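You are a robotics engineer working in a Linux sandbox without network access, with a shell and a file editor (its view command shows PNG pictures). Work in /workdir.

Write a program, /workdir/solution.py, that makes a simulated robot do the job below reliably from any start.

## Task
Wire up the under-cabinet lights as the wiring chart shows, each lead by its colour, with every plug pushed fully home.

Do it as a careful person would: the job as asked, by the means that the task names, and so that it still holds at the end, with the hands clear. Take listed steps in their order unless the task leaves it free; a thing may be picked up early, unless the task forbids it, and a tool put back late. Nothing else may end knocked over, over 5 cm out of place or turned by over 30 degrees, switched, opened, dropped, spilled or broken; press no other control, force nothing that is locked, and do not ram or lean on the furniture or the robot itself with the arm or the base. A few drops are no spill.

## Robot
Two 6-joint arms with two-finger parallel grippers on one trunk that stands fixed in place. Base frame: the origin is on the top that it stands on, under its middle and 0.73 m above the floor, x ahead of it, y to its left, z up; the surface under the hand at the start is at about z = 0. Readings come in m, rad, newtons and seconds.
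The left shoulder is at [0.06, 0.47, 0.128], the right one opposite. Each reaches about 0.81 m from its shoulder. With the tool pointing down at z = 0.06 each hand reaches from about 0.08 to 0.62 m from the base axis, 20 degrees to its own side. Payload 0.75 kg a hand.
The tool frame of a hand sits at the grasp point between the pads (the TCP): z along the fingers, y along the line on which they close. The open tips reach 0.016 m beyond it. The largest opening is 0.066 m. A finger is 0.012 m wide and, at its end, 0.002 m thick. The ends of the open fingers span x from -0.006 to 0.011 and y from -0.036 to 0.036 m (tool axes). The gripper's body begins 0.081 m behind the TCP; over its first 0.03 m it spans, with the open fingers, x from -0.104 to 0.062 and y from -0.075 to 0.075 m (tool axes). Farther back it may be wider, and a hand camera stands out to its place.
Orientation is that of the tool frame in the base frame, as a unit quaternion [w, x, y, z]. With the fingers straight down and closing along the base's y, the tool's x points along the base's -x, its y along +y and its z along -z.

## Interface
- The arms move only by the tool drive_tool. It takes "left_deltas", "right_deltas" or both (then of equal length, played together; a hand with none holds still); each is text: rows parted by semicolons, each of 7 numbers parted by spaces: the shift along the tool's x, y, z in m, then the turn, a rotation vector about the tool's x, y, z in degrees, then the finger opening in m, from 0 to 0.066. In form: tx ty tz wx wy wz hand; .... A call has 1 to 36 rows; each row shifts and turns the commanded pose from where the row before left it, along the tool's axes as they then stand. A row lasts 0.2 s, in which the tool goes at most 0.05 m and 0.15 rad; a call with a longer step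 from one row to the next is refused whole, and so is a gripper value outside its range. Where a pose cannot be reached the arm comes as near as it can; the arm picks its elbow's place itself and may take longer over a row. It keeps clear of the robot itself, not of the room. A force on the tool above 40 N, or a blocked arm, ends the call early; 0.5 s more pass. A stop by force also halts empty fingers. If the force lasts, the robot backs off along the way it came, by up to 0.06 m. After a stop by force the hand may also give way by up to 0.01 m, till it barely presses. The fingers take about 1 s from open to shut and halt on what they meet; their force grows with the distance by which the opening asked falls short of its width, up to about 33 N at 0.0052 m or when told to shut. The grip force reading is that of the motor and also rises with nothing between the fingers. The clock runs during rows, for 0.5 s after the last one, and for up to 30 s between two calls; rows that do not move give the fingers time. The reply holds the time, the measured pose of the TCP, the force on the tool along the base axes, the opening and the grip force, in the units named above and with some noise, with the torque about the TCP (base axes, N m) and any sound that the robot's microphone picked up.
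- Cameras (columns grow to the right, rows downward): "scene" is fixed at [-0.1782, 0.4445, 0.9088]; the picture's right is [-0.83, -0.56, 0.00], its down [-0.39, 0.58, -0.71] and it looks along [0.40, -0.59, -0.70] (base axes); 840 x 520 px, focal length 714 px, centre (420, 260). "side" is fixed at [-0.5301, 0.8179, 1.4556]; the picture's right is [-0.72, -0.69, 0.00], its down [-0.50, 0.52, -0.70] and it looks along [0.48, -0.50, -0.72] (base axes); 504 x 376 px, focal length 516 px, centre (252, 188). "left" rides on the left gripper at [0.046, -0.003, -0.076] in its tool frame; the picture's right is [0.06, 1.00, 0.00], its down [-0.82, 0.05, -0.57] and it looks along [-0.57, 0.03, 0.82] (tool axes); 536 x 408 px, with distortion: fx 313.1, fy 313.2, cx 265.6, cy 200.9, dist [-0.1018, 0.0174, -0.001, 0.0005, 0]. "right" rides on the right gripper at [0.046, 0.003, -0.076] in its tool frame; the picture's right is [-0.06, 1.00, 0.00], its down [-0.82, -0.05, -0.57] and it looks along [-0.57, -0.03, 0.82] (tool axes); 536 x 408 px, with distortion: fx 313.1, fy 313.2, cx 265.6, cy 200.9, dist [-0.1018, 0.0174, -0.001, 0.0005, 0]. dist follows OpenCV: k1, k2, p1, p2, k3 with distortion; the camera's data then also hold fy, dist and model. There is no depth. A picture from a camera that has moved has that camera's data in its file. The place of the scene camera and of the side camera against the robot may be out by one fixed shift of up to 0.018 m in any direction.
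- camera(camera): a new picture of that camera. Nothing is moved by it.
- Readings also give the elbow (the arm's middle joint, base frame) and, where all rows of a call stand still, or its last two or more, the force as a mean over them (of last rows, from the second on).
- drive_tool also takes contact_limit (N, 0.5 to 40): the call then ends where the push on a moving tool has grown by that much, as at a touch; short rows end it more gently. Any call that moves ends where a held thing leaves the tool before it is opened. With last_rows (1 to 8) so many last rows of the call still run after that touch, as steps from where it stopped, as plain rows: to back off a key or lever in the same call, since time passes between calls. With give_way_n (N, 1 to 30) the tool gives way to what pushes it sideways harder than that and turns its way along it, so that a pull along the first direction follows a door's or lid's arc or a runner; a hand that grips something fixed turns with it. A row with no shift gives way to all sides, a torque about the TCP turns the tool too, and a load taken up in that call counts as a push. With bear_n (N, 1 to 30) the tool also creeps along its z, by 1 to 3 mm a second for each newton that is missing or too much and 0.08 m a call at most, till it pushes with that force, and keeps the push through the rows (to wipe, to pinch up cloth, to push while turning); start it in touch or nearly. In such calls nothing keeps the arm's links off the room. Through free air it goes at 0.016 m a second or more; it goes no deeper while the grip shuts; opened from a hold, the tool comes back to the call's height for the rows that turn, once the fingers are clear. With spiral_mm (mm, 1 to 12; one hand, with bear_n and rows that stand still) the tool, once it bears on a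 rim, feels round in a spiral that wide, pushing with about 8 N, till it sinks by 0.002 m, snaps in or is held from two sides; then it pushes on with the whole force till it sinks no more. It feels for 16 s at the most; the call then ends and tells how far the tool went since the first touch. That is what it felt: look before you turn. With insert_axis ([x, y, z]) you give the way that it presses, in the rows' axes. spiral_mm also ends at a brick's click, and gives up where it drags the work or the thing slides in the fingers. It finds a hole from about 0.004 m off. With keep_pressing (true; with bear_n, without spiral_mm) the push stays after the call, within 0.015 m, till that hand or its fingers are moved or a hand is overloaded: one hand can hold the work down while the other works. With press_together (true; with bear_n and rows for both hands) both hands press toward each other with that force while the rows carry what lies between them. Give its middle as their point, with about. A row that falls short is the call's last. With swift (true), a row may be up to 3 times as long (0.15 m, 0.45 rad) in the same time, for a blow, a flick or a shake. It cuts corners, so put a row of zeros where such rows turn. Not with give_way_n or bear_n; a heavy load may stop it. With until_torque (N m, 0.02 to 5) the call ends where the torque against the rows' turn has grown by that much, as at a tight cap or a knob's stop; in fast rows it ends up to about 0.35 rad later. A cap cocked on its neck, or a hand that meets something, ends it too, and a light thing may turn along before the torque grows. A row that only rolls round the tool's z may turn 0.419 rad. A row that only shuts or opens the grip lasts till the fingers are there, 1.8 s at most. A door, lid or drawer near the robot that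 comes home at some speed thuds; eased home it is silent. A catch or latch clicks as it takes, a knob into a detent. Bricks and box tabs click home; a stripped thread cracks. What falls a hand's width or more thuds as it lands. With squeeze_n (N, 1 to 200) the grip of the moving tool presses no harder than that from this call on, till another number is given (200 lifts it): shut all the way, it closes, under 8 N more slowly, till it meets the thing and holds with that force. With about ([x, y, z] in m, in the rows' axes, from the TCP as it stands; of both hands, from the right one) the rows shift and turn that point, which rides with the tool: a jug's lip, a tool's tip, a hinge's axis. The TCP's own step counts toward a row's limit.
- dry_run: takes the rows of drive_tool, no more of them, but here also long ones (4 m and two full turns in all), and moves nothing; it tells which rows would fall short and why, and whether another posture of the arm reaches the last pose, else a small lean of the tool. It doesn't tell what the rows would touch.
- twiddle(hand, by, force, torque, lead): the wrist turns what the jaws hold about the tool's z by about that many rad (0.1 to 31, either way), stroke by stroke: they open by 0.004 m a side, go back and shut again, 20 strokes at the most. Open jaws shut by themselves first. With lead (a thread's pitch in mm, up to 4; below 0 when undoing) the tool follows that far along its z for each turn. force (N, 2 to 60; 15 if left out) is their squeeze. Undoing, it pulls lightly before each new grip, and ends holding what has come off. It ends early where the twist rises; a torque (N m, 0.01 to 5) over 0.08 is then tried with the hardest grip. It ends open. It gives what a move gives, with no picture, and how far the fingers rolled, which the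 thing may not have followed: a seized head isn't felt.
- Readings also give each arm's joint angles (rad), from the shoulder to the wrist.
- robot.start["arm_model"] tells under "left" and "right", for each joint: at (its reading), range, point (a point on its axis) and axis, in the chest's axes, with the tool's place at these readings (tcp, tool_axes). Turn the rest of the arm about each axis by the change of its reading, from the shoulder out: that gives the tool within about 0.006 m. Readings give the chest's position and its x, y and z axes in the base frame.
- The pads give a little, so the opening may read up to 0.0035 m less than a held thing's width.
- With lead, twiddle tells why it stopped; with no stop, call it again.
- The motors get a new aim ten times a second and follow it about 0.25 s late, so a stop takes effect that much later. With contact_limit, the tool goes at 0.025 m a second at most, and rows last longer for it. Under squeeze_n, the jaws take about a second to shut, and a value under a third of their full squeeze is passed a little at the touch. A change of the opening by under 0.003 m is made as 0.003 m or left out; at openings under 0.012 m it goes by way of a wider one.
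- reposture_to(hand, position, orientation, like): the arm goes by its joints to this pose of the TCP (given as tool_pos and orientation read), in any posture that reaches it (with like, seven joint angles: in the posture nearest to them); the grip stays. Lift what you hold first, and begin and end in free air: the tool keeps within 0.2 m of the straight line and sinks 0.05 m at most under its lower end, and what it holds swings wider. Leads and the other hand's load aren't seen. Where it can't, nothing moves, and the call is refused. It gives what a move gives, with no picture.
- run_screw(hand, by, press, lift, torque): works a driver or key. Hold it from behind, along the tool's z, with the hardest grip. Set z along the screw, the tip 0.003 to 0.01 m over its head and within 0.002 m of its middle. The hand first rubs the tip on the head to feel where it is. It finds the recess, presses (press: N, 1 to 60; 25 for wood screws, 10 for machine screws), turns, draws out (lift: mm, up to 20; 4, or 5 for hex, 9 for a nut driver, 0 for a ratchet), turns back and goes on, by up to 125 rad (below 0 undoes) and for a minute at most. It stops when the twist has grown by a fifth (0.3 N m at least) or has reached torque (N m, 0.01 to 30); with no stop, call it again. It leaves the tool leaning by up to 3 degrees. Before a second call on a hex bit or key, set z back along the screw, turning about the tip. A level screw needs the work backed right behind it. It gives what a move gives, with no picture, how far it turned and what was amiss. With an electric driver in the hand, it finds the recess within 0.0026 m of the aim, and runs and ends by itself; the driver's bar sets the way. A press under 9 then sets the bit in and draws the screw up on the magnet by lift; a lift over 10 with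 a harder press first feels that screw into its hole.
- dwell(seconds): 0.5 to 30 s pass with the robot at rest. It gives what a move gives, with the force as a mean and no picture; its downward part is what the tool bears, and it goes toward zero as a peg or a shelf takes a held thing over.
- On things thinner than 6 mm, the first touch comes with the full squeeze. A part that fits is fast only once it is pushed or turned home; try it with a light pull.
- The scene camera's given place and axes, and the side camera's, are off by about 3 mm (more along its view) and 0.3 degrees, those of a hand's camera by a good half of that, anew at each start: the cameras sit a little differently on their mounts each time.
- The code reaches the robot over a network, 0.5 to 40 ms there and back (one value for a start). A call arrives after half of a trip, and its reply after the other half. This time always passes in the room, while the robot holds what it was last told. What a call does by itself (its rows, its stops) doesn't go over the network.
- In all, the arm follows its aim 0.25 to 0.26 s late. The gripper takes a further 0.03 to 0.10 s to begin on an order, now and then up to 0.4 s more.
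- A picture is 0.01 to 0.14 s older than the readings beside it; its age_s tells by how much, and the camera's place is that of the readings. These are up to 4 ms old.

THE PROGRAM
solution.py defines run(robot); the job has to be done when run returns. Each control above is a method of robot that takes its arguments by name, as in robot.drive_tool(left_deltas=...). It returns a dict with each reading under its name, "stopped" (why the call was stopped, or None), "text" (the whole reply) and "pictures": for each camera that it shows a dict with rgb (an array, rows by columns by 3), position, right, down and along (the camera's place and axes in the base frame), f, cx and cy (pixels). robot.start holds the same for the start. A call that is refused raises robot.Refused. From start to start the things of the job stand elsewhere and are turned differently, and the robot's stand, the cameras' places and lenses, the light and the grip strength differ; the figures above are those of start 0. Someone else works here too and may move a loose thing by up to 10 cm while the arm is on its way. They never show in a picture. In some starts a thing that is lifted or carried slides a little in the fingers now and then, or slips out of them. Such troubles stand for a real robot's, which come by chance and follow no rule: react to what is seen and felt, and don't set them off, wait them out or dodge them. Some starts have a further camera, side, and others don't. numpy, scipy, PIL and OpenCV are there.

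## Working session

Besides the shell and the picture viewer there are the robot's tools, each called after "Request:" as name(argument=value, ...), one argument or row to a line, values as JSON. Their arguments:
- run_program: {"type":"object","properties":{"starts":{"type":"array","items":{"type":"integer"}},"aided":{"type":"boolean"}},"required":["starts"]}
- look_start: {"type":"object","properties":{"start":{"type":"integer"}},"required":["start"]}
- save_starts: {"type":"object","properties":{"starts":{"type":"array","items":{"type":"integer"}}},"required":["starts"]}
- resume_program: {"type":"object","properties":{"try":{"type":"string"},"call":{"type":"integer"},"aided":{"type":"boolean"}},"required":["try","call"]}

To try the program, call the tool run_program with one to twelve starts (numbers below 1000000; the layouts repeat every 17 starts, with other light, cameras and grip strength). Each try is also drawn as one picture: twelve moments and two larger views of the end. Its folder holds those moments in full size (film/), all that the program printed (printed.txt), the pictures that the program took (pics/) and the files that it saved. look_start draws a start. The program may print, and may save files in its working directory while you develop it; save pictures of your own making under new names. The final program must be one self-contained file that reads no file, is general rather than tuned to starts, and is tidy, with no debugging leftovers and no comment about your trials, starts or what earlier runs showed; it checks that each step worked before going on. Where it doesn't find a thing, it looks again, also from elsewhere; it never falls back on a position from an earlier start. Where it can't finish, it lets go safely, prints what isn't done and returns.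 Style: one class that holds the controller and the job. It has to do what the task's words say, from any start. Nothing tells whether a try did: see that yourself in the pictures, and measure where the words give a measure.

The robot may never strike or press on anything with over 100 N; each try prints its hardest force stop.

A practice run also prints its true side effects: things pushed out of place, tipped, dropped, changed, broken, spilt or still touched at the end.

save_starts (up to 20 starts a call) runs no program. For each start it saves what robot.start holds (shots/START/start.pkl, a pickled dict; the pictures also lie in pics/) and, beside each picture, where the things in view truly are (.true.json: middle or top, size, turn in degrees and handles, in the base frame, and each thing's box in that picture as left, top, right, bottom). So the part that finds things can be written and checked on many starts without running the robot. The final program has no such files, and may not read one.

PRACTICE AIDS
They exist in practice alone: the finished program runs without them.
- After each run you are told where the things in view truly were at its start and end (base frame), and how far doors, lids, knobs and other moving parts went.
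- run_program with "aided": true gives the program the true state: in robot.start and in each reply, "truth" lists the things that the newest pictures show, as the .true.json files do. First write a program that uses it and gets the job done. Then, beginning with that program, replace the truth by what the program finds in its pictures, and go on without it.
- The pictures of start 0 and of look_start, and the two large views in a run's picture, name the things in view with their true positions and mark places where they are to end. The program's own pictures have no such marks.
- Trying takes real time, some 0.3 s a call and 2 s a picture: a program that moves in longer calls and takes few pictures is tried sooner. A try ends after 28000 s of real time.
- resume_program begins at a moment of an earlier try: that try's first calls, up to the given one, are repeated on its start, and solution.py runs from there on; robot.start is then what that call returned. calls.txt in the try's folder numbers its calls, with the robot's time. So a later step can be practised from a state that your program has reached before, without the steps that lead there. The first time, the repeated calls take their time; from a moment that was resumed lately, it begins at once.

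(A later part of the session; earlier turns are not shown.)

```bash
cd /workdir && cat src/a_geom.py; sed -n 245,275p src/d_job.py
```

```text
"""Wire up the under-cabinet lights: five leads, ten plugs, each pushed fully home.

All places are kept in the rail's frame: x runs into the sockets from the devices' front
faces, y along the rail to the robot's left, z up from the table.  A plug's frame has its
origin in the middle of the plug's body and x toward the pin.
"""
from collections import Counter
from itertools import permutations, product
from types import SimpleNamespace as Record

import cv2
import numpy as np
from scipy import ndimage
from scipy.spatial.transform import Rotation

# The wiring chart: lead colour -> its two sockets, the left one first.
CHART = {
    "black": ("supply out", "dimmer in"),
    "white": ("dimmer out", "splitter in"),
    "red": ("splitter A", "range light"),
    "blue": ("splitter B", "sink light"),
    "yellow": ("splitter C", "pantry light"),
}
LEAD_FOR = {socket: colour for colour, sockets in CHART.items() for socket in sockets}
# The length of each lead, between the middles of its plugs.
LEAD_LENGTH = {"black": 0.258, "white": 0.258, "red": 0.382, "blue": 0.382, "yellow": 0.382}

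# The rail and its devices: (low corner, high corner, edge radius, colour).
WOOD, TABLE = (140, 110, 62), (125, 128, 132)
DARK, GREY, WHITE = (22, 22, 24), (95, 100, 110), (200, 200, 200)
RAIL_PARTS = [
    ((-0.0008, -0.3284, 0.0014), (0.0793, 0.3658, 0.0118), 0.0003, WOOD),
    ((0.0, 0.2347, 0.0118), (0.0605, 0.3496, 0.0481), 0.0046, DARK),
    ((0.0, 0.1419, 0.0118), (0.0556, 0.2221, 0.0472), 0.0046, GREY),
    ((0.0, -0.0424, 0.0118), (0.0509, 0.1226, 0.0461), 0.0046, DARK),
    ((0.0, -0.1273, 0.012), (0.0691, -0.0587, 0.0467), 0.0046, WHITE),
    ((0.0, -0.2193, 0.012), (0.0691, -0.1507, 0.0467), 0.0046, WHITE),
    ((0.0, -0.3113, 0.012), (0.0691, -0.2427, 0.0467), 0.0046, WHITE),
]
RAIL = Record(**{key: np.array(values, float)
                 for key, values in zip(("lo", "hi", "radius", "colour"), zip(*RAIL_PARTS))})
SOCKET_HEIGHT, HOLE_RADIUS, RING_RADIUS = 0.026, 0.00325, 0.004
SOCKETS = {name: np.array([0.0, y, SOCKET_HEIGHT]) for name, y in {
    "supply out": 0.277, "dimmer in": 0.202, "dimmer out": 0.162,
    "splitter in": 0.100, "splitter A": 0.060, "splitter B": 0.020, "splitter C": -0.020,
    "sink light": -0.093, "range light": -0.185, "pantry light": -0.277}.items()}

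# A plug: a square body, the pin ahead of it and a conical strain relief behind it.
HALF_LENGTH, HALF_WIDTH, PIN_LENGTH = 0.013, 0.006, 0.010
BODY = Record(lo=-np.array([[0.0134, 0.00595, 0.00595]]), hi=np.array([[0.0133, 0.00595, 0.00595]]),
              radius=np.array([0.0015]))
RELIEF = ((-0.013, 0.00445), (-0.023, 0.00297))
CREASE = np.array([(-0.0134, y, 0.0046) for y in np.linspace(-0.004, 0.004, 8)])
TIP = np.array([HALF_LENGTH + PIN_LENGTH, 0.0, 0.0])
PLUG_PARTS = [np.array([signs * (BODY.hi[0] - 0.0008 * (1 - axis))
                        for signs in product((1, -1), repeat=3) for axis in np.eye(3)])]
PLUG_PARTS += [np.array([(x, r * np.cos(a), r * np.sin(a)) for x, r in ends for a in np.arange(12) * np.pi / 6])
               for ends in (RELIEF, ((-0.023, 0.0018), (-0.038, 0.0018)), ((0.013, 0.0028), (0.023, 0.0028)))]
# The mix of R, G and B in which a lead stands out.
HUES = {"red": (1, -0.5, -0.5), "blue": (-1, 0, 1), "yellow": (0.5, 0.5, -1),
        "white": (0.1, 0.3, 0.6), "black": (-0.34, -0.33, -0.33)}

# The outline of a finger as the hand's camera sees it (tool axes, y from the pad outward).
FINGER = np.array([[0.0157, 0.0264, -0.027], [0.0085, 0.0027, 0.016], [0.0085, 0, 0.016], [-0.0012, 0, 0.016],
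                   [-0.025, 0.006, -0.055], [-0.033, 0.008, -0.075], [-0.033, 0.09, -0.075],
                   [0.0157, 0.09, -0.027]])
PAD_MIDDLE, FINGER_HEEL, FINGER_END = 0.0037, 0.0085, 0.016
OPEN, NARROW = 0.066, 0.024
# The openings above which the shut fingers hold a cable, a plug, or more than a plug.
CABLE_GAP, PLUG_GAP, WIDE_GAP = 0.0008, 0.008, 0.0128
JOINTS = [0, 1, 3, 4, 5, 6]
# How stiff the joints are, in N m per rad, and how far friction makes them trail their commands.
STIFFNESS = np.array([65.0, 265.0, 260.0, 60.0, 240.0, 45.0])
FRICTION = np.array([0.0035, 0.013, 0.0065, 0.0035, 0.0035, 0.0035])

# The hand keeps this far from these boxes: the chart, the bench on the right, the plumbing parts on the left.
MARGIN = 0.003
SURROUNDINGS = [((0.095, -0.4, 0.0), (0.3, 0.4, 0.18)), ((-0.22, -0.9, 0.0), (0.5, -0.362, 0.175)),
                ((-0.24, 0.435, 0.0), (-0.075, 1.0, 0.105)), ((-0.24, 0.44, 0.0), (0.3, 1.0, 0.06)),
                ((-0.24, 0.53, 0.0), (0.3, 1.0, 0.105))]


# ---------------------------------------------------------------- poses and kinematics

def pose(rotation=np.eye(3), place=(0, 0, 0)):
    matrix = np.eye(4)
    matrix[:3, :3], matrix[:3, 3] = rotation, place
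    return matrix


def turn(axes, angles):
    return Rotation.from_euler(axes, angles, degrees=True).as_matrix()


def nearest_rotation(columns):
    left, _, right = np.linalg.svd(np.column_stack(columns))
    return left @ right


def inv(matrix):
    return pose(matrix[:3, :3].T, -matrix[:3, :3].T @ matrix[:3, 3])


def twist(vector):
    return pose(cv2.Rodrigues(np.array(vector[3:6], float))[0], vector[:3])


def untwist(matrix):
    return np.r_[matrix[:3, 3], Rotation.from_matrix(matrix[:3, :3]).as_rotvec()]


def apply(matrix, points):
    return np.asarray(points) @ matrix[:3, :3].T + matrix[:3, 3]


def shifted(matrix, by):
    return pose(place=by) @ matrix


def raised(matrix, by):
    return shifted(matrix, (0, 0, by))


def swung(matrix, pivot, rotation):
    """A pose turned about a point by a rotation vector."""
    return twist(np.r_[pivot, rotation]) @ shifted(matrix, -pivot)


def unit(vectors):
    return vectors / (np.linalg.norm(vectors, axis=-1, keepdims=True) + 1e-12)


def heading(matrix):
    """Where a frame's x axis points on the table, in degrees."""
    return np.degrees(np.arctan2(matrix[1, 0], matrix[0, 0]))


def tool_pose(place, yaw=0.0, tilt=0.0):
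    """Fingers down, leaning forward by tilt, the whole turned by yaw."""
    return pose(turn("ZY", [yaw, -tilt]) @ np.diag([-1.0, 1.0, -1.0]), place)


def make_chain(model, chest):
    points = np.array(model["point"])[JOINTS] + chest
    chain = Record(at=np.array(model["at"])[JOINTS], range=np.array(model["range"])[JOINTS],
                   axes=unit(np.array(model["axis"])[JOINTS]), points=points,
                   tool=pose(nearest_rotation(model["tool_axes"]), np.array(model["tcp"]) + chest),
                   shoulder=points[1], wrist=points[4])
    chain.upper = np.linalg.norm(points[2] - points[1])
    chain.fore = np.linalg.norm(points[4] - points[2])
    chain.wrist_in_tool = apply(inv(chain.tool), chain.wrist)
    straight = forward(chain, chain.at * [1, 1, 1, 0, 0, 0])
    chain.roll_signs = np.sign([chain.axes[3] @ straight[:3, 2], chain.axes[5] @ chain.tool[:3, 2]])
    return chain


def forward(chain, joints):
    total = np.eye(4)
    for axis, point, angle in zip(chain.axes, chain.points, joints - chain.at):
        rotation = cv2.Rodrigues(axis * angle)[0]
        total = total @ pose(rotation, point - rotation @ point)
    return total @ chain.tool


def arm_angles(chain, wrist):
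    """Azimuth, upper arm's fall and elbow's bend that put the wrist at that place."""
    offset = wrist - chain.shoulder
    span = np.linalg.norm(offset)
    bend = (span ** 2 - chain.upper ** 2 - chain.fore ** 2) / (2 * chain.upper * chain.fore)
    rise = (span ** 2 + chain.upper ** 2 - chain.fore ** 2) / (2 * chain.upper * span)
    return np.array([np.arctan2(offset[1], offset[0]) * np.sign(chain.axes[0, 2]),
                     -np.arcsin(offset[2] / span) - np.arccos(np.clip(rise, -1, 1)),
                     np.arccos(np.clip(bend, -1, 1))])


def backward(chain, tool):
    """The joint angles for a tool pose, with the elbow up and the wrist bent down."""
    joints = ideal_backward(chain, tool)
    return 2 * joints - ideal_backward(chain, forward(chain, joints))


def ideal_backward(chain, tool):
    joints = np.zeros(6)
    joints[:3] = (chain.at[:3] + arm_angles(chain, apply(tool, chain.wrist_in_tool))
                  - arm_angles(chain, chain.wrist))
    rest = forward(chain, joints)[:3, :3].T @ tool[:3, :3]
    joints[3] = chain.roll_signs[0] * np.arctan2(rest[1, 2], rest[0, 2])
    joints[4] = np.arccos(np.clip(rest[2, 2], -1, 1))
    joints[5] = chain.roll_signs[1] * np.arctan2(rest[2, 1], -rest[2, 0])
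    return joints


def jacobian(function, at, step=1e-5):
    value = function(at)
    return np.column_stack([(function(at + step * e) - value) / step for e in np.eye(len(at))])


def grasp(tilt, along, clearance):
    """The hand's pose in a lying plug's frame, with the finger ends that far over the table."""
    sin, cos = np.sin(np.radians(tilt)), np.cos(np.radians(tilt))
    height = clearance - HALF_WIDTH + FINGER_END * cos + max(FINGER_HEEL * sin, FINGER[3, 0] * sin)
    return tool_pose((along + PAD_MIDDLE / cos - height * sin / cos, 0, height), 0, tilt)


def lying(x, y, yaw):
    return pose(turn("z", yaw), (x, y, HALF_WIDTH))


def upright(plug):
    """A plug's pose without as much of its roll as the fingers take out when they close."""
    yaw, pitch, roll = Rotation.from_matrix(plug[:3, :3]).as_euler("ZYX", degrees=True)
    roll = (roll + 45) % 90 - 45
    return pose(turn("ZYX", [yaw, pitch, np.sign(roll) * np.clip(abs(roll) - 12, 0, 20)]), plug[:3, 3])


def seated(socket, depth=PIN_LENGTH):
    """A plug's pose with its pin that deep in a socket."""
    return pose(place=SOCKETS[socket] - TIP + [depth, 0, 0])


def in_loop(place, colour, margin):
    """Is a place on the table within that margin of where a lead hangs once it is plugged in?"""
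    left, right = (SOCKETS[socket][1] for socket in CHART[colour])
    depth = 0.036 + np.sqrt((LEAD_LENGTH[colour] / 2 - 0.023) ** 2 - ((left - right) / 2) ** 2)
    return place[0] > -depth - margin and right - margin < place[1] < left + margin


def apart(a, b):
    return np.linalg.norm(a[:2, 3] - b[:2, 3])


def tethered(place, anchor, length):
    """The nearest place at the same height that is within that length of the anchor."""
    outward = (place - anchor) * [1, 1, 0]
    radius = np.sqrt(max(length ** 2 - (place[2] - anchor[2]) ** 2, 0))
    return place - unit(outward) * max(np.linalg.norm(outward) - radius, 0)


def withdrawn(tool, by):
    return tool @ pose(place=(0, 0, -by))


def hand_points(opening):
    """Points on the fingers and on the gripper's body."""
    fingers = [(x, side * (opening / 2 + y), FINGER_END - rise)
               for rise in np.arange(0, 0.06, 0.004) for side in (1, -1)
               for x in np.linspace(FINGER[3, 0] - 0.335 * rise, FINGER_HEEL + 0.17 * rise, 4)
               for y in np.linspace(0, min(0.0027 + 0.55 * rise, 0.028), 3)]
    bar = product(np.linspace(-0.03, 0.03, 4), np.linspace(-0.075, 0.075, 11), (-0.081, -0.111))
    spine = product(np.linspace(-0.11, 0.065, 11), (-0.025, 0, 0.025), (-0.081, -0.111))
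    camera = product((0.035, 0.065), (-0.02, 0.02), (-0.068,))
    return np.array([*fingers, *bar, *spine, *camera])


HAND = hand_points(NARROW)


def astride(plug, hold):
    """The hand's pose for a hold on a plug, drawn back if a finger would meet the table."""
    tool = upright(plug) @ hold
    return withdrawn(tool, max(-apply(tool, HAND)[:, 2].min(), 0))


def plug_box(socket):
    return SOCKETS[socket] + [(-0.036, -HALF_WIDTH, -HALF_WIDTH), (0, HALF_WIDTH, HALF_WIDTH)]


def gap_to(points, boxes):
    """How near the points come to the boxes."""
    low, high = np.moveaxis(np.array(boxes), 1, 0)
    return np.maximum(low - points[:, None], points[:, None] - high).max(2).min()


def passes(tools, boxes):
    """Does the hand keep clear of the boxes on its straight way through these poses?"""
    return all(gap_to(apply(start @ twist(share * untwist(inv(start) @ goal)), HAND), boxes) > MARGIN
               for start, goal in zip(tools, tools[1:]) for share in np.linspace(0, 1, 8))
        way = next(filter(None, ways), None)
        if way is None:
            return False
        arm, end = self.use(way.arm.name), way.start
        self.failures.append(way.start)
        self.pinch_cable(arm, way.start)
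        try:
            if self.haul(arm, *way.up):
                self.failures.pop()
                end = way.end
        finally:
            if arm.gap > CABLE_GAP:
                self.move(arm, raised(end, 0.03), raised(end, 0.019), step=0.016)
                self.feel_down(arm, end, 0.009)
        self.release(arm)
        self.grip(arm, OPEN)
        return True

    def measure_lying(self, arm, plug, first):
        """Correct a loose plug's pose from a new picture; at first it may be far off, or propped up."""
        view = self.look(arm)
        seen = inv(view.pose) @ plug.pose
        result = fit_plug(view, seen, plug.colour, LYING_SPREAD, (8, 4, 2))
        if first or result.share < 0.6:
            result = fit_plug(view, seen, plug.colour, LYING_SPREAD, (20, 14, 10, 6, 4, 2))
            propped = fit_plug(view, seen, plug.colour, PROPPED_SPREAD, (12, 8, 5, 3, 2), PROPPED)
            if propped.share > 0.7 and propped.merit > result.merit + 3:
                result = propped
        if result.share < 0.45 or result.support < 25:
            raise RuntimeError("the %s plug is not under the hand" % plug.colour)
        plug.pose = plug.pose @ twist(result.state)
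```

```bash
cd /workdir && cat dev/faults_tail.py | head -80; grep -nE "CHOOSE|PLAN|DRAW|TROUBLE|FAULT|SNAG|HIDDEN|END|SURVEY" runs/022_start306/log.txt | cut -c1-220 | head -70
```

```text
RNG=None; COUNT=Counter(); PLAN={}
def variant(n):
    global RNG
    RNG=np.random.default_rng(n)
    PLAN.update(drop=set(RNG.choice(10,2,replace=False).tolist()), loosen=set(RNG.choice(12,3,replace=False).tolist()),
                cable={0} if n%3==0 else set(), move=set(RNG.choice(8,1).tolist()))
    say('FAULTS',PLAN)
_init=Wiring.__init__
def init(s,robot):
    if RNG.random()<0.5: robot.start['pictures'].pop('side',None); say('FAULT no side')
    _init(s,robot)
Wiring.__init__=init
_haul=Wiring.haul
def haul(s,arm,*tools):
    kind='plug' if arm.held else 'cable'; k=COUNT[kind]; COUNT[kind]+=1
    s.fault=None
    if kind=='plug' and k in PLAN['drop']: s.fault=['drop',int(RNG.integers(1,5))]
    elif kind=='plug' and k in PLAN['loosen']: s.fault=['loosen',int(RNG.integers(1,5))]
    elif kind=='cable' and k in PLAN['cable']: s.fault=['drop',int(RNG.integers(3,12))]
    try: return _haul(s,arm,*tools)
    finally: s.fault=None
Wiring.haul=haul
_drive=Wiring.drive
def drive(s,arm,path,opening=None):
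    f=getattr(s,'fault',None)
    o=_drive(s,arm,path,opening)
    if f and not o:
        f[1]-=1
        if f[1]==0:
            key=arm.name+'_deltas'; say(s.robot.n,'FAULT',f[0],mm(s.tool(arm)[:3,3]))
            if f[0]=='drop':
                s.robot.drive_tool(**{key:'0 0 0 0 0 0 0.03;0 0 0 0 0 0 0.03'})
                s.now=s.robot.drive_tool(**{key:'0 0 0 0 0 0 0;0 0 0 0 0 0 0'}); s.take_readings(arm)
                if RNG.random()<0.6:
                    arm.command, arm.adrift, s.tugged = arm.read, True, True
                    return 'the held thing has left the tool'
            else:
                s.robot.drive_tool(**{key:'0 0 0 0 0 0 0;0 0 0 0 0 0 0','squeeze_n':1})
                s.robot.drive_tool(**{key:'0 0 -0.015 0 0 0 0;0 0 0 0 0 0 0;0 0 0.015 0 0 0 0;0 0 0 0 0 0 0'})
                s.now=s.robot.drive_tool(**{key:'0 0 0 0 0 0 0;0 0 0 0 0 0 0','squeeze_n':200}); s.take_readings(arm)
    return o
Wiring.drive=drive
_pick=Wiring.pick
def pick(s,arm,plug,socket,way):
    plugs=s.loose_plugs(plug.colour)
    if len(plugs)==2:
        k=COUNT['pick']; COUNT['pick']+=1
        if k in {m%5 for m in PLAN['move']}:
            say(s.robot.n,'FAULT move',plug.colour); cost=s.free_spots
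            s.free_spots=lambda ps,l:((RNG.random()+20*abs(abs(sp[1,3]-plug.pose[1,3])-0.08),sp) for c,sp in cost(ps,l))
            try: s.shift_clear(*plugs)
            finally: del s.free_spots
            s.use(arm.name)
    return _pick(s,arm,plug,socket,way)
Wiring.pick=pick
1:FAULTS {'drop': {0, 7}, 'loosen': {1, 3, 4}, 'cable': {0}, 'move': {0}}
19:17 SURVEY bla(-77,165,-36)0.88 bla(-45,206,-36)0.86 blu(-54,41,15)0.89 blu(-40,-9,15)0.88 red(-100,-258,21)0.87 red(-81,-306,21)0.87 whi(-136,290,-21)0.78 whi(-156,243,-18)0.74 yel(-133,-47,-9)0.89 yel(-141,-98,-9)0.8
20:17 CHOOSE red (-100,-258,21) splitter A
25:22 DRAW yellow (-133,-47,-9) cable 243 ideal 191 [-315.4 -37.3 16.0] -> [-375.9 -37.6 16.0] right tilt 0 [3.7 0.0 10.0] cost 0.0 crowd 0.0
49:47 FAULT drop [-149.7 -121.3 250.5]
51:49 TROUBLE in haul the lead has slipped out of the fingers
83:82 SURVEY bla(-77,165,-36)0.87 bla(-45,206,-36)0.87 blu(-54,41,15)0.89 blu(-40,-9,15)0.88 red(-100,-258,21)0.87 red(-81,-306,21)0.87 whi(-136,290,-21)0.80 whi(-155,243,-18)0.75 yel(-150,-151,75)0.86 yel(-190,-320,-90)
84:82 CHOOSE red (-100,-258,21) splitter A
87:84 DRAW yellow (-150,-151,75) cable 191 ideal 191 TROUBLE impossible
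90:87 DRAW yellow (-190,-320,-90) cable 191 ideal 191 [-170.2 -178.8 16.0] -> [-433.3 12.6 16.0] right tilt 0 [3.7 0.0 10.0] cost 6.8 crowd 6.8
153:154 SURVEY bla(-77,165,-36)0.87 bla(-45,206,-36)0.87 blu(-54,41,15)0.90 blu(-40,-9,15)0.88 red(-81,-306,21)0.87 red(-100,-258,21)0.87 whi(-136,290,-21)0.79 whi(-156,243,-18)0.74
154:154 CHOOSE red (-100,-258,21) splitter A
157:157 DRAW blue (-54,41,15) cable 243 ideal 191 [-228.8 -2.0 16.0] -> [-377.0 -36.3 16.0] right tilt 0 [3.7 0.0 10.0] cost 0.0 crowd 0.0
221:223 SURVEY bla(-77,165,-36)0.87 bla(-45,206,-36)0.87 blu(-203,-10,6)0.86 blu(-195,-72,6)0.79 red(-100,-258,21)0.87 red(-81,-306,21)0.87 whi(-136,290,-21)0.79 whi(-155,243,-18)0.75
222:223 CHOOSE red (-100,-258,21) splitter A
225:225 PLAN red (-100,-258,21) right tilt 15 [-1.6 0.0 12.7] cost 0.4 crowd 0.0 0/0 0/0 0/0 0/0 0/0
226:225 FAULT move red
229:266 DRAW red (-100,-258,21) cable 179 ideal 191 TROUBLE impossible
232:268 DRAW red (-81,-306,21) cable 183 ideal 191 TROUBLE impossible
236:270 PLAN red (-99,-257,21) right tilt 20 [-2.8 0.0 12.9] cost 0.3 crowd 0.0 0/0 0/0 0/0 0/0 0/0
244:278 FAULT drop [-94.4 -259.7 65.7]
245:280 TROUBLE in follow the held thing has left the tool
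278:315 SURVEY bla(-77,165,-36)0.87 bla(-45,206,-36)0.87 blu(-203,-11,6)0.87 blu(-195,-72,6)0.80 red(-81,-306,21)0.87 red(-88,-263,12)0.85 whi(-136,290,-21)0.79 whi(-155,243,-18)0.71
279:315 CHOOSE red (-88,-263,12) splitter A
282:317 PLAN red (-88,-263,12) right tilt 15 [-1.6 0.0 12.7] cost 0.4 crowd 0.0 0/0 0/0 0/0 0/0 0/0
286:319 PLAN red (-88,-263,13) right tilt 15 [-1.6 0.0 12.7] cost 0.4 crowd 0.0 0/0 0/0 0/0 0/0 0/0
296:329 FAULT loosen [-56.4 -233.6 69.8]
358:390 SURVEY bla(-77,165,-36)0.87 bla(-45,206,-36)0.85 blu(-203,-11,3)0.89 blu(-194,-72,6)0.85 red(-83,-224,-72)0.69 whi(-136,290,-21)0.78 whi(-155,243,-18)0.74
359:390 CHOOSE red (-83,-224,-72) range light
362:392 PLAN red (-83,-224,-72) right tilt 20 [-2.8 0.0 12.9] cost 0.2 crowd 0.0 0/0 0/0 0/0 0/0 0/0
366:394 PLAN red (-83,-224,-73) right tilt 20 [-2.8 0.0 12.9] cost 0.2 crowd 0.0 0/0 0/0 0/0 0/0 0/0
438:463 SURVEY bla(-77,165,-36)0.87 bla(-45,206,-36)0.87 blu(-203,-10,6)0.90 blu(-194,-72,6)0.88 whi(-136,290,-21)0.79 whi(-156,243,-18)0.74
439:463 CHOOSE blue (-194,-72,6) sink light
442:465 PLAN blue (-194,-72,6) right tilt 25 [-4.0 0.0 13.1] cost 0.1 crowd 0.0 0/0 0/0 0/0 0/0 0/0
446:467 PLAN blue (-193,-72,7) right tilt 25 [-4.0 0.0 13.1] cost 0.2 crowd 0.0 0/0 0/0 0/0 0/0 0/0
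456:477 FAULT loosen [-154.2 -72.1 67.3]
518:538 SURVEY bla(-77,165,-36)0.87 bla(-45,206,-36)0.87 blu(-166,26,72)0.87 whi(-136,290,-21)0.79 whi(-156,243,-18)0.75
519:538 CHOOSE blue (-166,26,72) splitter B
522:540 PLAN blue (-166,26,72) right tilt 20 [-2.8 0.0 12.9] cost 0.3 crowd 0.0 0/0 0/0 0/0 0/0 0/0
526:542 PLAN blue (-166,27,72) right tilt 20 [-2.8 0.0 12.9] cost 0.2 crowd 0.0 0/0 0/0 0/0 0/0 0/0
533:549 FAULT loosen [-165.7 12.8 70.0]
596:611 SURVEY bla(-77,165,-36)0.88 bla(-45,206,-36)0.86 whi(-136,290,-21)0.80 whi(-155,243,-18)0.75
597:611 CHOOSE black (-45,206,-36) supply out
600:614 DRAW white (-136,290,-21) cable 179 ideal 129 [-254.5 319.7 16.0] -> [-259.0 123.7 16.0] right tilt 0 [3.7 0.0 10.0] cost 0.0 crowd 0.0
673:689 SURVEY bla(-77,165,-36)0.87 bla(-45,206,-36)0.86 whi(-147,164,6)0.77 whi(-134,98,6)0.75
674:689 CHOOSE black (-45,206,-36) supply out
677:691 PLAN black (-43,205,-36) left tilt 25 [-4.0 0.0 13.1] cost 1.3 crowd 0.0 0/0 0/0 0/0 0/0 0/0
689:701 PLAN black (-44,205,-37) left tilt 25 [-4.0 0.0 13.1] cost 0.8 crowd 0.0 0/0 0/0 0/0 0/0 0/0
761:770 SURVEY bla(-67,171,-54)0.84 whi(-147,163,3)0.74 whi(-131,96,3)0.74
762:770 CHOOSE black (-67,171,-54) dimmer in
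765:772 PLAN black (-66,171,-54) right tilt 25 [-4.0 0.0 13.1] cost 0.9 crowd 0.0 0/0 0/0 0/0 0/0 0/0
769:774 PLAN black (-65,171,-55) right tilt 25 [-4.0 0.0 13.1] cost 0.9 crowd 0.0 0/0 0/0 0/0 0/0 0/0
841:843 SURVEY whi(-148,164,6)0.78 whi(-133,95,3)0.52
842:843 CHOOSE white (-133,95,3) splitter in
845:845 PLAN white (-133,97,3) right tilt 25 [-4.0 0.0 13.1] cost 0.0 crowd 0.0 0/0 0/0 0/0 0/0 0/0
849:847 PLAN white (-134,97,4) right tilt 25 [-4.0 0.0 13.1] cost 0.0 crowd 0.0 0/0 0/0 0/0 0/0 0/0
859:857 FAULT drop [-96.5 96.9 68.5]
861:859 TROUBLE in haul the lead has slipped out of the fingers
893:892 SURVEY whi(-135,169,36)0.76 whi(-94,101,21)0.70
894:892 CHOOSE white (-94,101,21) splitter in
897:894 PLAN white (-96,103,24) right tilt 25 [-4.0 0.0 13.1] cost 0.0 crowd 0.0 0/0 0/0 0/0 0/0 0/0
901:896 PLAN white (-96,103,24) right tilt 25 [-4.0 0.0 13.1] cost 0.0 crowd 0.0 0/0 0/0 0/0 0/0 0/0
967:959 SURVEY whi(-128,179,54)0.77
968:959 CHOOSE white (-128,179,54) dimmer out
971:961 PLAN white (-129,179,54) right tilt 25 [-4.0 0.0 13.1] cost 0.7 crowd 0.1 0/0 0/0 0/0 0/0 0/0
975:963 PLAN white (-128,179,50) right tilt 25 [-4.0 0.0 13.1] cost 0.5 crowd 0.1 0/0 0/0 0/0 0/0 0/0
1049:1034 SURVEY 
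1050:1034 TROUBLE in hidden_plug no loose plug is in view
1081:1064 SURVEY 
1082:1064 TROUBLE in hidden_plug no loose plug is in view
```

```bash
cd /workdir && grep -nE "CHOOSE|PLAN|DRAW|TROUBLE|FAULT|SNAG|HIDDEN|END" runs/022_start333/log.txt | cut -c1-170 | head -130
```

```text
1:FAULTS {'drop': {9, 2}, 'loosen': {8, 4, 6}, 'cable': {0}, 'move': {0}}
20:17 CHOOSE red (-77,-259,30) splitter A
27:24 DRAW yellow (-157,-62,3) cable 243 ideal 191 [-333.9 -80.4 16.0] -> [-375.9 -37.6 16.0] right tilt 0 [3.7 0.0 10.0] cost 0.0 crowd 0.0
52:50 FAULT drop [-153.6 -145.2 252.7]
54:52 TROUBLE in haul the lead has slipped out of the fingers
87:85 CHOOSE red (-77,-259,30) splitter A
92:89 DRAW yellow (-152,-162,96) cable 219 ideal 191 TROUBLE impossible
97:93 DRAW yellow (-170,-168,84) cable 215 ideal 191 TROUBLE impossible
100:95 PLAN red (-78,-259,30) right tilt 10 [-0.4 0.0 12.2] cost 0.6 crowd 0.0 0/0 0/0 0/0 0/0 0/0
101:95 FAULT move red
104:97 DRAW red (-78,-259,30) cable 243 ideal 191 TROUBLE impossible
107:99 DRAW red (-51,-304,30) cable 243 ideal 191 TROUBLE impossible
111:101 PLAN red (-77,-258,31) right tilt 15 [1.4 0.0 12.7] cost 0.5 crowd 0.0 0/0 0/0 0/0 0/0 0/0
166:152 CHOOSE red (-59,-214,-63) range light
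169:154 PLAN red (-59,-214,-63) right tilt 20 [-2.8 0.0 12.9] cost 0.2 crowd 0.0 0/0 0/0 0/0 0/0 0/0
173:156 PLAN red (-60,-214,-64) right tilt 20 [-2.8 0.0 12.9] cost 0.2 crowd 0.0 0/0 0/0 0/0 0/0 0/0
220:199 CHOOSE yellow (-165,-116,57) splitter C
223:201 PLAN yellow (-165,-116,54) right tilt 25 [-4.0 0.0 13.1] cost 0.4 crowd 0.1 0/1 1/3 0/0 9/4 0/0
227:203 PLAN yellow (-166,-116,53) right tilt 25 [-4.0 0.0 13.1] cost 0.1 crowd 0.1 0/1 1/3 0/0 9/4 0/0
235:211 FAULT drop [-158.3 -122.9 66.4]
236:213 TROUBLE in follow the held thing has left the tool
252:230 CHOOSE yellow (-185,-135,87) pantry light
255:232 PLAN yellow (-185,-135,87) right tilt 20 [-10.0 0.0 16.4] cost 5.1 crowd 4.7 57/49 46/37 65/60 35/25 71/69
259:234 PLAN yellow (-184,-132,87) right tilt 20 [-10.0 0.0 16.4] cost 5.1 crowd 4.7 57/49 46/37 65/60 35/25 71/69
352:323 CHOOSE blue (-41,116,12) sink light
355:325 PLAN blue (-41,116,12) right tilt 25 [-4.0 0.0 13.1] cost 0.0 crowd 0.0 0/0 0/0 0/0 0/0 0/0
359:327 PLAN blue (-41,116,12) right tilt 25 [-4.0 0.0 13.1] cost 0.0 crowd 0.0 0/0 0/0 0/0 0/0 0/0
367:335 FAULT loosen [-58.8 115.1 69.3]
431:397 CHOOSE yellow (-119,-197,147) splitter C
438:403 TROUBLE in look_closely the yellow plug is no longer where it was
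470:433 CHOOSE blue (-52,163,33) splitter B
473:435 PLAN blue (-52,163,33) right tilt 25 [-4.0 0.0 13.1] cost 0.0 crowd 0.0 0/0 0/0 0/0 0/0 0/0
477:437 PLAN blue (-51,164,33) right tilt 25 [-4.0 0.0 13.1] cost 0.0 crowd 0.0 0/0 0/0 0/0 0/0 0/0
551:507 CHOOSE black (-136,127,-33) supply out
554:510 DRAW white (-115,257,-21) cable 179 ideal 129 [-233.0 285.1 16.0] -> [-295.0 243.7 16.0] right tilt 0 [3.7 0.0 10.0] cost 0.0 crowd 0.0
626:583 CHOOSE black (-136,127,-33) supply out
629:585 PLAN black (-135,126,-33) left tilt 25 [-4.0 0.0 13.1] cost 1.3 crowd 0.0 0/0 0/0 0/0 0/0 0/0
641:595 PLAN black (-134,126,-32) left tilt 25 [-4.0 0.0 13.1] cost 0.7 crowd 0.0 0/0 0/0 0/0 0/0 0/0
648:602 FAULT loosen [-151.2 132.8 68.6]
715:667 CHOOSE black (-153,135,-96) dimmer in
718:670 DRAW white (-179,282,9) cable 179 ideal 129 [-285.5 227.4 18.1] -> [-329.9 177.5 18.1] right tilt 27 [-2.5 -1.1 12.1] cost 1.6 crowd 0.0
785:738 CHOOSE yellow (-109,-202,141) splitter C
792:744 TROUBLE in look_closely the yellow plug is no longer where it was
824:774 CHOOSE black (-134,144,-87) dimmer in
827:776 PLAN black (-134,144,-87) right tilt 25 [-4.0 0.0 13.1] cost 0.9 crowd 0.0 0/0 0/0 0/0 0/0 0/0
831:778 PLAN black (-132,143,-87) right tilt 25 [-4.0 0.0 13.1] cost 0.9 crowd 0.0 0/0 0/0 0/0 0/0 0/0
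908:851 CHOOSE white (-201,176,9) splitter in
911:853 PLAN white (-199,176,9) right tilt 25 [-4.0 0.0 13.1] cost 0.0 crowd 0.0 0/0 0/0 0/0 0/0 0/0
915:855 PLAN white (-200,177,9) right tilt 25 [-4.0 0.0 13.1] cost 0.0 crowd 0.0 0/0 0/0 0/0 0/0 0/0
923:863 FAULT loosen [-199.5 173.4 68.8]
988:926 CHOOSE white (-159,239,96) dimmer out
991:928 PLAN white (-159,240,96) right tilt 25 [2.0 0.0 13.1] cost 1.1 crowd 0.4 6/1 6/3 5/0 7/5 3/0
995:930 PLAN white (-158,239,96) right tilt 25 [2.0 0.0 13.1] cost 1.1 crowd 0.4 6/1 6/3 5/0 7/5 3/0
1002:937 FAULT drop [-154.6 225.5 66.7]
1004:939 TROUBLE in haul the lead has slipped out of the fingers
1037:972 CHOOSE white (-124,229,78) dimmer out
1040:974 PLAN white (-125,228,78) right tilt 25 [0.3 0.0 16.6] cost 1.9 crowd 1.2 28/2 37/2 17/2 38/2 10/2
1044:976 PLAN white (-124,227,77) right tilt 25 [0.3 0.0 16.6] cost 1.9 crowd 1.2 28/2 37/2 17/2 38/2 10/2
1132:1059 CHOOSE yellow (-120,-196,147) splitter C
1139:1065 TROUBLE in look_closely the yellow plug is no longer where it was
1171:1095 HIDDEN yellow (-184,-199,151)
1174:1098 DRAW yellow (-184,-199,151) cable 111 ideal 60 [-155.9 -240.1 16.0] -> [-147.3 -240.0 16.0] right tilt 0 [3.7 0.0 10.0] cost 0.0 crowd 0.0
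1192:1116 TROUBLE in follow stopped in row 3 (right hand): the force on the tool passed its limit at 40 N (the readings are from after the stop); the commanded pose is no
1253:1173 CHOOSE yellow (-23,-299,-75) splitter C
1256:1175 PLAN yellow (-24,-298,-69) none 49/49 38/39 59/57 27/28 64/63
1259:1178 DRAW yellow (-24,-298,-69) cable 111 ideal 60 [-75.1 -228.9 16.0] -> [-179.3 -280.0 16.0] right tilt 0 [3.7 0.0 10.0] cost 0.0 crowd 0.0
1287:1209 TROUBLE in pinch_cable the fingers have missed the cable
1291:1211 CHOOSE yellow (-32,-297,-93) splitter C
1294:1213 PLAN yellow (-36,-296,-78) none 34/28 34/28 28/25 34/28 17/15
1297:1215 DRAW yellow (-36,-296,-78) cable 111 ideal 60 TROUBLE impossible
1298:1215 TROUBLE in wire_one the yellow plug cannot be reached
1302:1217 CHOOSE yellow (-32,-298,-93) splitter C
1305:1219 PLAN yellow (-36,-296,-78) none 33/24 33/24 26/21 33/24 16/12
1308:1221 DRAW yellow (-36,-296,-78) cable 111 ideal 60 TROUBLE impossible
1309:1221 TROUBLE in wire_one the yellow plug cannot be reached
1313:1223 CHOOSE yellow (-32,-298,-93) splitter C
1316:1225 PLAN yellow (-35,-297,-78) none 33/23 35/23 24/20 35/23 14/10
1319:1227 DRAW yellow (-35,-297,-78) cable 111 ideal 60 TROUBLE impossible
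1320:1227 TROUBLE in wire_one the yellow plug cannot be reached
1324:1229 CHOOSE yellow (-32,-297,-93) splitter C
1327:1231 PLAN yellow (-36,-296,-78) none 35/27 35/27 27/24 35/27 16/14
1330:1233 DRAW yellow (-36,-296,-78) cable 111 ideal 60 TROUBLE impossible
1331:1233 TROUBLE in wire_one the yellow plug cannot be reached
1335:1235 CHOOSE yellow (-32,-297,-93) splitter C
1338:1237 PLAN yellow (-36,-296,-78) none 35/26 35/26 27/23 35/26 16/14
1341:1239 DRAW yellow (-36,-296,-78) cable 111 ideal 60 TROUBLE impossible
1342:1239 TROUBLE in wire_one the yellow plug cannot be reached
1346:1241 CHOOSE yellow (-32,-297,-93) splitter C
1349:1243 PLAN yellow (-36,-297,-78) none 36/28 38/28 26/23 38/28 16/12
1352:1245 DRAW yellow (-36,-297,-78) cable 111 ideal 60 TROUBLE impossible
1353:1245 TROUBLE in wire_one the yellow plug cannot be reached
1357:1247 CHOOSE yellow (-32,-297,-93) splitter C
1360:1249 PLAN yellow (-35,-297,-78) none 31/26 34/27 21/17 34/27 15/7
1363:1251 DRAW yellow (-35,-297,-78) cable 111 ideal 60 TROUBLE impossible
1364:1251 TROUBLE in wire_one the yellow plug cannot be reached
1368:1253 CHOOSE yellow (-32,-298,-93) splitter C
1371:1255 PLAN yellow (-36,-297,-78) none 33/28 35/28 22/18 35/28 11/8
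1374:1257 DRAW yellow (-36,-297,-78) cable 111 ideal 60 TROUBLE impossible
1375:1257 TROUBLE in wire_one the yellow plug cannot be reached
1379:1259 CHOOSE yellow (-32,-297,-93) splitter C
1382:1261 PLAN yellow (-36,-296,-78) none 36/28 36/28 29/26 36/28 18/16
1385:1263 DRAW yellow (-36,-296,-78) cable 111 ideal 60 TROUBLE impossible
1386:1263 TROUBLE in wire_one the yellow plug cannot be reached
1390:1265 CHOOSE yellow (-32,-298,-93) splitter C
1393:1267 PLAN yellow (-36,-297,-78) none 35/28 37/28 25/22 37/28 14/12
1396:1270 DRAW yellow (-36,-297,-78) cable 111 ideal 60 [-53.7 -250.6 17.7] -> [-142.3 -280.0 17.7] right tilt 15 [0.7 0.0 11.7] cost 1.0 crowd 0.4
1427:1304 TROUBLE in pinch_cable the fingers have missed the cable
1431:1306 CHOOSE yellow (-26,-305,-108) splitter C
1434:1308 PLAN yellow (-30,-303,-81) none 20/16 31/22 11/7 39/21 9/2
1437:1311 DRAW yellow (-30,-303,-81) cable 111 ideal 60 [-72.0 -229.1 16.0] -> [-197.3 -240.0 16.0] right tilt 0 [3.7 0.0 10.0] cost 0.0 crowd 0.0
1466:1343 TROUBLE in pinch_cable the fingers have missed the cable
1470:1345 CHOOSE yellow (-28,-305,-108) splitter C
1473:1347 PLAN yellow (-31,-304,-87) none 11/3 15/13 11/0 31/21 9/0
1476:1349 DRAW yellow (-31,-304,-87) cable 111 ideal 60 TROUBLE impossible
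1477:1349 TROUBLE in wire_one the yellow plug cannot be reached
1481:1351 CHOOSE yellow (-28,-305,-108) splitter C
1484:1353 PLAN yellow (-31,-304,-87) none 9/4 15/13 9/0 31/20 8/0
1487:1356 DRAW yellow (-31,-304,-87) cable 111 ideal 60 [-51.7 -251.7 17.7] -> [-168.3 -240.0 17.7] right tilt 15 [0.7 0.0 11.7] cost 0.7 crowd 0.1
1514:1386 TROUBLE in pinch_cable the fingers have missed the cable
1518:1388 CHOOSE yellow (-26,-306,-105) splitter C
1521:1390 PLAN yellow (-29,-305,-84) none 15/7 17/18 15/2 32/29 13/1
1524:1393 DRAW yellow (-29,-305,-84) cable 111 ideal 60 [-71.3 -232.0 16.0] -> [-179.3 -240.0 16.0] right tilt 0 [3.7 0.0 10.0] cost 0.0 crowd 0.0
1552:1424 TROUBLE in pinch_cable the fingers have missed the cable
1556:1426 CHOOSE yellow (-29,-305,-108) splitter C
1559:1428 PLAN yellow (-32,-304,-87) none 12/2 12/9 12/0 27/14 11/0
1562:1431 DRAW yellow (-32,-304,-87) cable 111 ideal 60 [-43.0 -265.4 15.8] -> [-133.4 -280.0 15.8] right tilt 15 [-6.4 0.0 9.8] cost 4.7 crowd 3.9
1578:1447 SNAG
1624:1484 CHOOSE yellow (-28,-301,-87) splitter C
1627:1486 PLAN yellow (-29,-302,-105) none 18/18 28/30 13/9 43/42 10/5
1630:1488 DRAW yellow (-29,-302,-105) cable 23 ideal 60 TROUBLE impossible
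```

```bash
cd /workdir && cat src/b_wtable.py; cat src/z_run.py
```

```text
# ---------------------------------------------------------------- the table seen from above

CELL = 0.001
CORNER = np.array([-0.45, -0.42])
GRID = np.stack(np.meshgrid(CORNER[0] + CELL * np.arange(450), CORNER[1] + CELL * np.arange(920),
                            [HALF_WIDTH], indexing="ij"), -1)[:, :, 0]
# Places along a plug's body for the fingers, the best first.
PLACES = (-0.002, -0.005, 0.001, -0.008, 0.004)
NO_CLUTTER = dict.fromkeys(PLACES, (0, 0))
STRIDE = 0.004
RAIL_SHADOW = np.interp(GRID[..., 0], (-0.016, -0.004), (0, 1))


def cells(points):
    """Table points as (column, row) of the map."""
    return ((np.asarray(points)[..., :2] - CORNER) / CELL)[..., ::-1]


def table_map(view):
    """For each cell of the table: is it in view, which lead lies there, is it bare."""
    local = apply(inv(view.pose), GRID)
    pixels = project(view, local)
    eye = view.pose[:3, 3]
    distance = np.linalg.norm(GRID - eye, axis=-1)
    shown = visible(view, pixels) & (np.abs(local[..., :2]).max(-1) < 1.1 * local[..., 2]) & (distance < 2.2 * eye[2])
    rgb = sample(view.rgb, pixels)
    usual = np.median(rgb[shown], axis=0) if shown.any() else np.array(TABLE, np.float32)
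    ratio = rgb / usual
    plain = (shown & (np.ptp(ratio, axis=-1) < 0.12) & (np.abs(np.log(ratio.mean(-1) + 0.01)) < 0.3))[..., None]
    weighted = cv2.blur(np.dstack([ratio * plain, plain]).astype(np.float32), (51, 51))
    ratio /= (weighted[..., :3] + 0.02) / (weighted[..., 3:] + 0.02)
    red, green, blue = np.moveaxis(ratio, -1, 0)
    most, least = ratio.max(-1), ratio.min(-1)
    leads = {"red": ((red - np.maximum(green, blue)) / (most + 0.3) - 0.12) / 0.2,
             "blue": ((blue - np.maximum(red, green - 0.1)) / (most + 0.3) - 0.1) / 0.16,
             "yellow": ((np.minimum(red, green) - blue) / (most + 0.3) - 0.12) / 0.2,
             "white": (least - 1.1) / 0.2,
             "black": np.minimum((0.65 - 0.25 * RAIL_SHADOW - most) / 0.22, (0.22 - most + least) / 0.1)}
    leads = {colour: (np.clip(share, 0, 1) * shown).astype(np.float32) for colour, share in leads.items()}
    bare = shown & (sum(leads.values()) < 0.4) & (most - least < 0.2)
    taken = np.minimum(sum(leads.values()) - leads["black"] * np.clip((most - 0.3) / 0.12, 0, 1), 1)
    return Record(shown=shown, leads=leads, bare=bare, taken=taken.astype(np.float32), eye=eye,
                  distance=np.where(shown, distance, np.inf))


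def blank_map():
    blank = np.zeros(GRID.shape[:2], np.float32)
    return Record(leads={colour: blank.copy() for colour in CHART}, taken=blank + 0.03, distance=blank + np.inf)


def merge(known, table):
    """Enter into the known map what a new one shows from nearer."""
    nearer = table.distance < known.distance
    for old, new in [(known.taken, table.taken), (known.distance, table.distance),
                     *((known.leads[colour], table.leads[colour]) for colour in CHART)]:
        old[nearer] = new[nearer]


def cover(layer, frame, xs, ys):
    """The mean of a layer of the map over a rectangle in a frame."""
    points = np.stack(np.meshgrid(np.linspace(*xs, 18), np.linspace(*ys, 12), [0.0]), -1).reshape(-1, 3)
    return sample(layer, cells(apply(frame, points))).mean()


def plug_shadow(plug, eye, origin, size, parts=3):
    """A plug's shape on the map, in a square of cells, as seen from the eye."""
    shape = np.zeros((size, size), np.uint8)
    for part in PLUG_PARTS[:parts]:
        points = apply(plug, part)
        flat = eye + (points - eye) * (eye[2] - HALF_WIDTH) / (eye[2] - points[:, 2:])
        outline = cv2.convexHull((cells(flat) - origin).astype(np.float32))
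        cv2.fillConvexPoly(shape, (8 * outline).round().astype(np.int32), 1, shift=3)
    return shape


def axis_line(plug, first, last, origin, size):
    """A stretch of a plug's axis on the map, as weights that add up to one."""
    line = np.zeros((size, size), np.float32)
    ends = (cells(apply(plug, [(first, 0, 0), (last, 0, 0)])) - origin).round().astype(int)
    cv2.line(line, *map(tuple, ends.tolist()), 1.0)
    return line / line.sum()


def find_plugs(table, colour):
    """Loose plugs of a colour on the map, as records of pose and score."""
    half, slack, found = 48, 7, []
    others = sum(layer for name, layer in table.leads.items() if name != colour)
    known = table.shown * (1 - 0.7 * np.minimum(others, 1))
    cable = np.maximum(cv2.dilate(table.leads[colour], disc(2)), 0.4 * (1 - known))
    if colour == "black":
        cable = cable * (1 - RAIL_SHADOW)
    share, known, cable, shown, bare = (np.pad(layer, half + slack).astype(np.float32)
                                        for layer in (table.leads[colour], known, cable, table.shown, table.bare))
    blobs = cv2.GaussianBlur(table.leads[colour], (0, 0), 4) - 0.7 * cv2.GaussianBlur(table.leads[colour], (0, 0), 14)
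    for _ in range(8):
        row, column = np.unravel_index(blobs.argmax(), blobs.shape)
        if blobs[row, column] < 0.3:
            break
        window = np.s_[row:row + 2 * (half + slack) + 1, column:column + 2 * (half + slack) + 1]
        frame = (column - half, row - half), 2 * half + 1

        def attempt(yaw):
            plug = lying(*GRID[row, column, :2], yaw)
            shape = plug_shadow(plug, table.eye, *frame)
            around = cv2.dilate(shape, disc(6))
            way = axis_line(plug, -0.034, -0.021, *frame) - axis_line(plug, 0.023, 0.036, *frame)
            inside, near, area, direction = (
                cv2.matchTemplate(layer[window], np.float32(part), cv2.TM_CCORR)
                for layer, part in ((share, shape), (share, around), (known, shape), (cable, way)))
            overlap = inside / (0.7 * area + 0.3 * shape.sum() + near - inside)
            _, score, _, at = cv2.minMaxLoc(overlap + 0.2 * (direction - 1))
            return score, yaw, at, shape, around

        best = max(map(attempt, range(-180, 180, 15)), key=lambda entry: entry[0])
        score, yaw, (right, down), shape, around = max(map(attempt, best[1] + np.arange(-9, 10, 3)),
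                                                       key=lambda entry: entry[0])
        square = np.s_[row + down:row + down + len(shape), column + right:column + right + len(shape)]
        plug = lying(*(GRID[row, column, :2] + CELL * np.array([down - slack, right - slack])), yaw)
        cv2.circle(blobs, (int(column), int(row)), 9, 0, -1)
        in_view = shown[square][around > shape].mean()
        if score > 0.4 and in_view > 0.6 and bare[square][around > shape].mean() > 0.3 * in_view:
            found.append(Record(colour=colour, pose=plug, score=score * min(in_view + 0.1, 1),
                                clutter=clutter(table, plug, colour)))
        if score > 0.4:
            share[square] *= 1 - shape
            for along in (-0.012, 0.012):
                cv2.circle(blobs, cells(apply(plug, [along, 0, 0])).round().astype(int), 9, 0, -1)
    return found


def clutter(table, plug, colour):
    """For each place along a plug, how much cable lies beside it, and what else is in the fingers' way."""
    own = plug_shadow(plug, table.eye, (0, 0), GRID.shape[1], parts=2)[:len(GRID)]
    others = table.taken * (1 - cv2.dilate(own, disc(2)))
    plugs = cv2.morphologyEx(others, cv2.MORPH_OPEN, disc(3))
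    foreign = np.maximum(table.taken - table.leads[colour], 0)

    def beside(layer, along):
        return max(cover(layer, plug, (along - 0.009, along + 0.008), (side * 0.007, side * 0.016)) for side in (1, -1))

    return {along: (beside(others, along),
                    beside(plugs, along) + cover(foreign, plug, (along - 0.014, along + 0.008), (-0.006, 0.006)))
            for along in PLACES}


def trace_cable(layer, plug, length):
    """Frames along a plug's cable, a stride apart and facing the plug, as far as the map shows it."""
    layer = cv2.GaussianBlur(layer, (0, 0), 1)
    bends = np.radians(np.arange(-40, 41, 5))
    point, angle = apply(plug, [-TIP[0], 0, 0])[:2], np.radians(heading(plug)) + np.pi
    frames, unseen = [], 0
    while TIP[0] + STRIDE * len(frames) < length and unseen < 6:
        rays = np.column_stack([np.cos(angle + bends), np.sin(angle + bends)])
        scores = sample(layer, cells(point + STRIDE * np.arange(1, 4)[:, None, None] * rays)).mean(0) - 0.2 * bends ** 2
        best = scores.argmax() if scores.max() > 0.2 else len(bends) // 2
        unseen = 0 if scores.max() > 0.2 else unseen + 1
        point, angle = point + STRIDE * rays[best], angle + bends[best]
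        frames.append(lying(*point, np.degrees(angle) - 180))
    return frames[:len(frames) - unseen]


def cable_end(layer, twin, length):
    """Where a hidden plug must lie: just beyond the point of its cable that is farthest from its twin."""
    distance = np.linalg.norm(GRID[..., :2] - twin[:2, 3], axis=-1)
    thin = cv2.morphologyEx(layer, cv2.MORPH_TOPHAT, disc(5))
    cable = (cv2.blur(thin, (3, 3)) > 0.5) & (distance < length) & (GRID[..., 0] < -0.035)
    pieces, _ = ndimage.label(cv2.dilate(cable.astype(np.uint8), disc(6)))
    cable &= np.bincount(pieces[cable], minlength=pieces.max() + 1)[pieces] > 70
    if not cable.any():
        return None
    points = GRID[cable, :2]
    end = points[distance[cable].argmax()]
    outward = unit(end - points[np.linalg.norm(points - end, axis=1) < 0.02].mean(0))
    return lying(*(end + TIP[0] * outward), np.degrees(np.arctan2(outward[1], outward[0])))


def best_plugs(plugs, wanted):
    """The likeliest sightings, one for each place and no more of a colour than are wanted."""
    kept = []
    for plug in sorted(plugs, key=lambda plug: -plug.score):
        same = [other for other in kept if other.colour == plug.colour]
        if (plug.score > 0.45 and len(same) < wanted[plug.colour]
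                and all(apart(other.pose, plug.pose) > 0.018 for other in same)):
            kept.append(plug)
    return kept


def run(robot):
    Wiring(robot).run()
```

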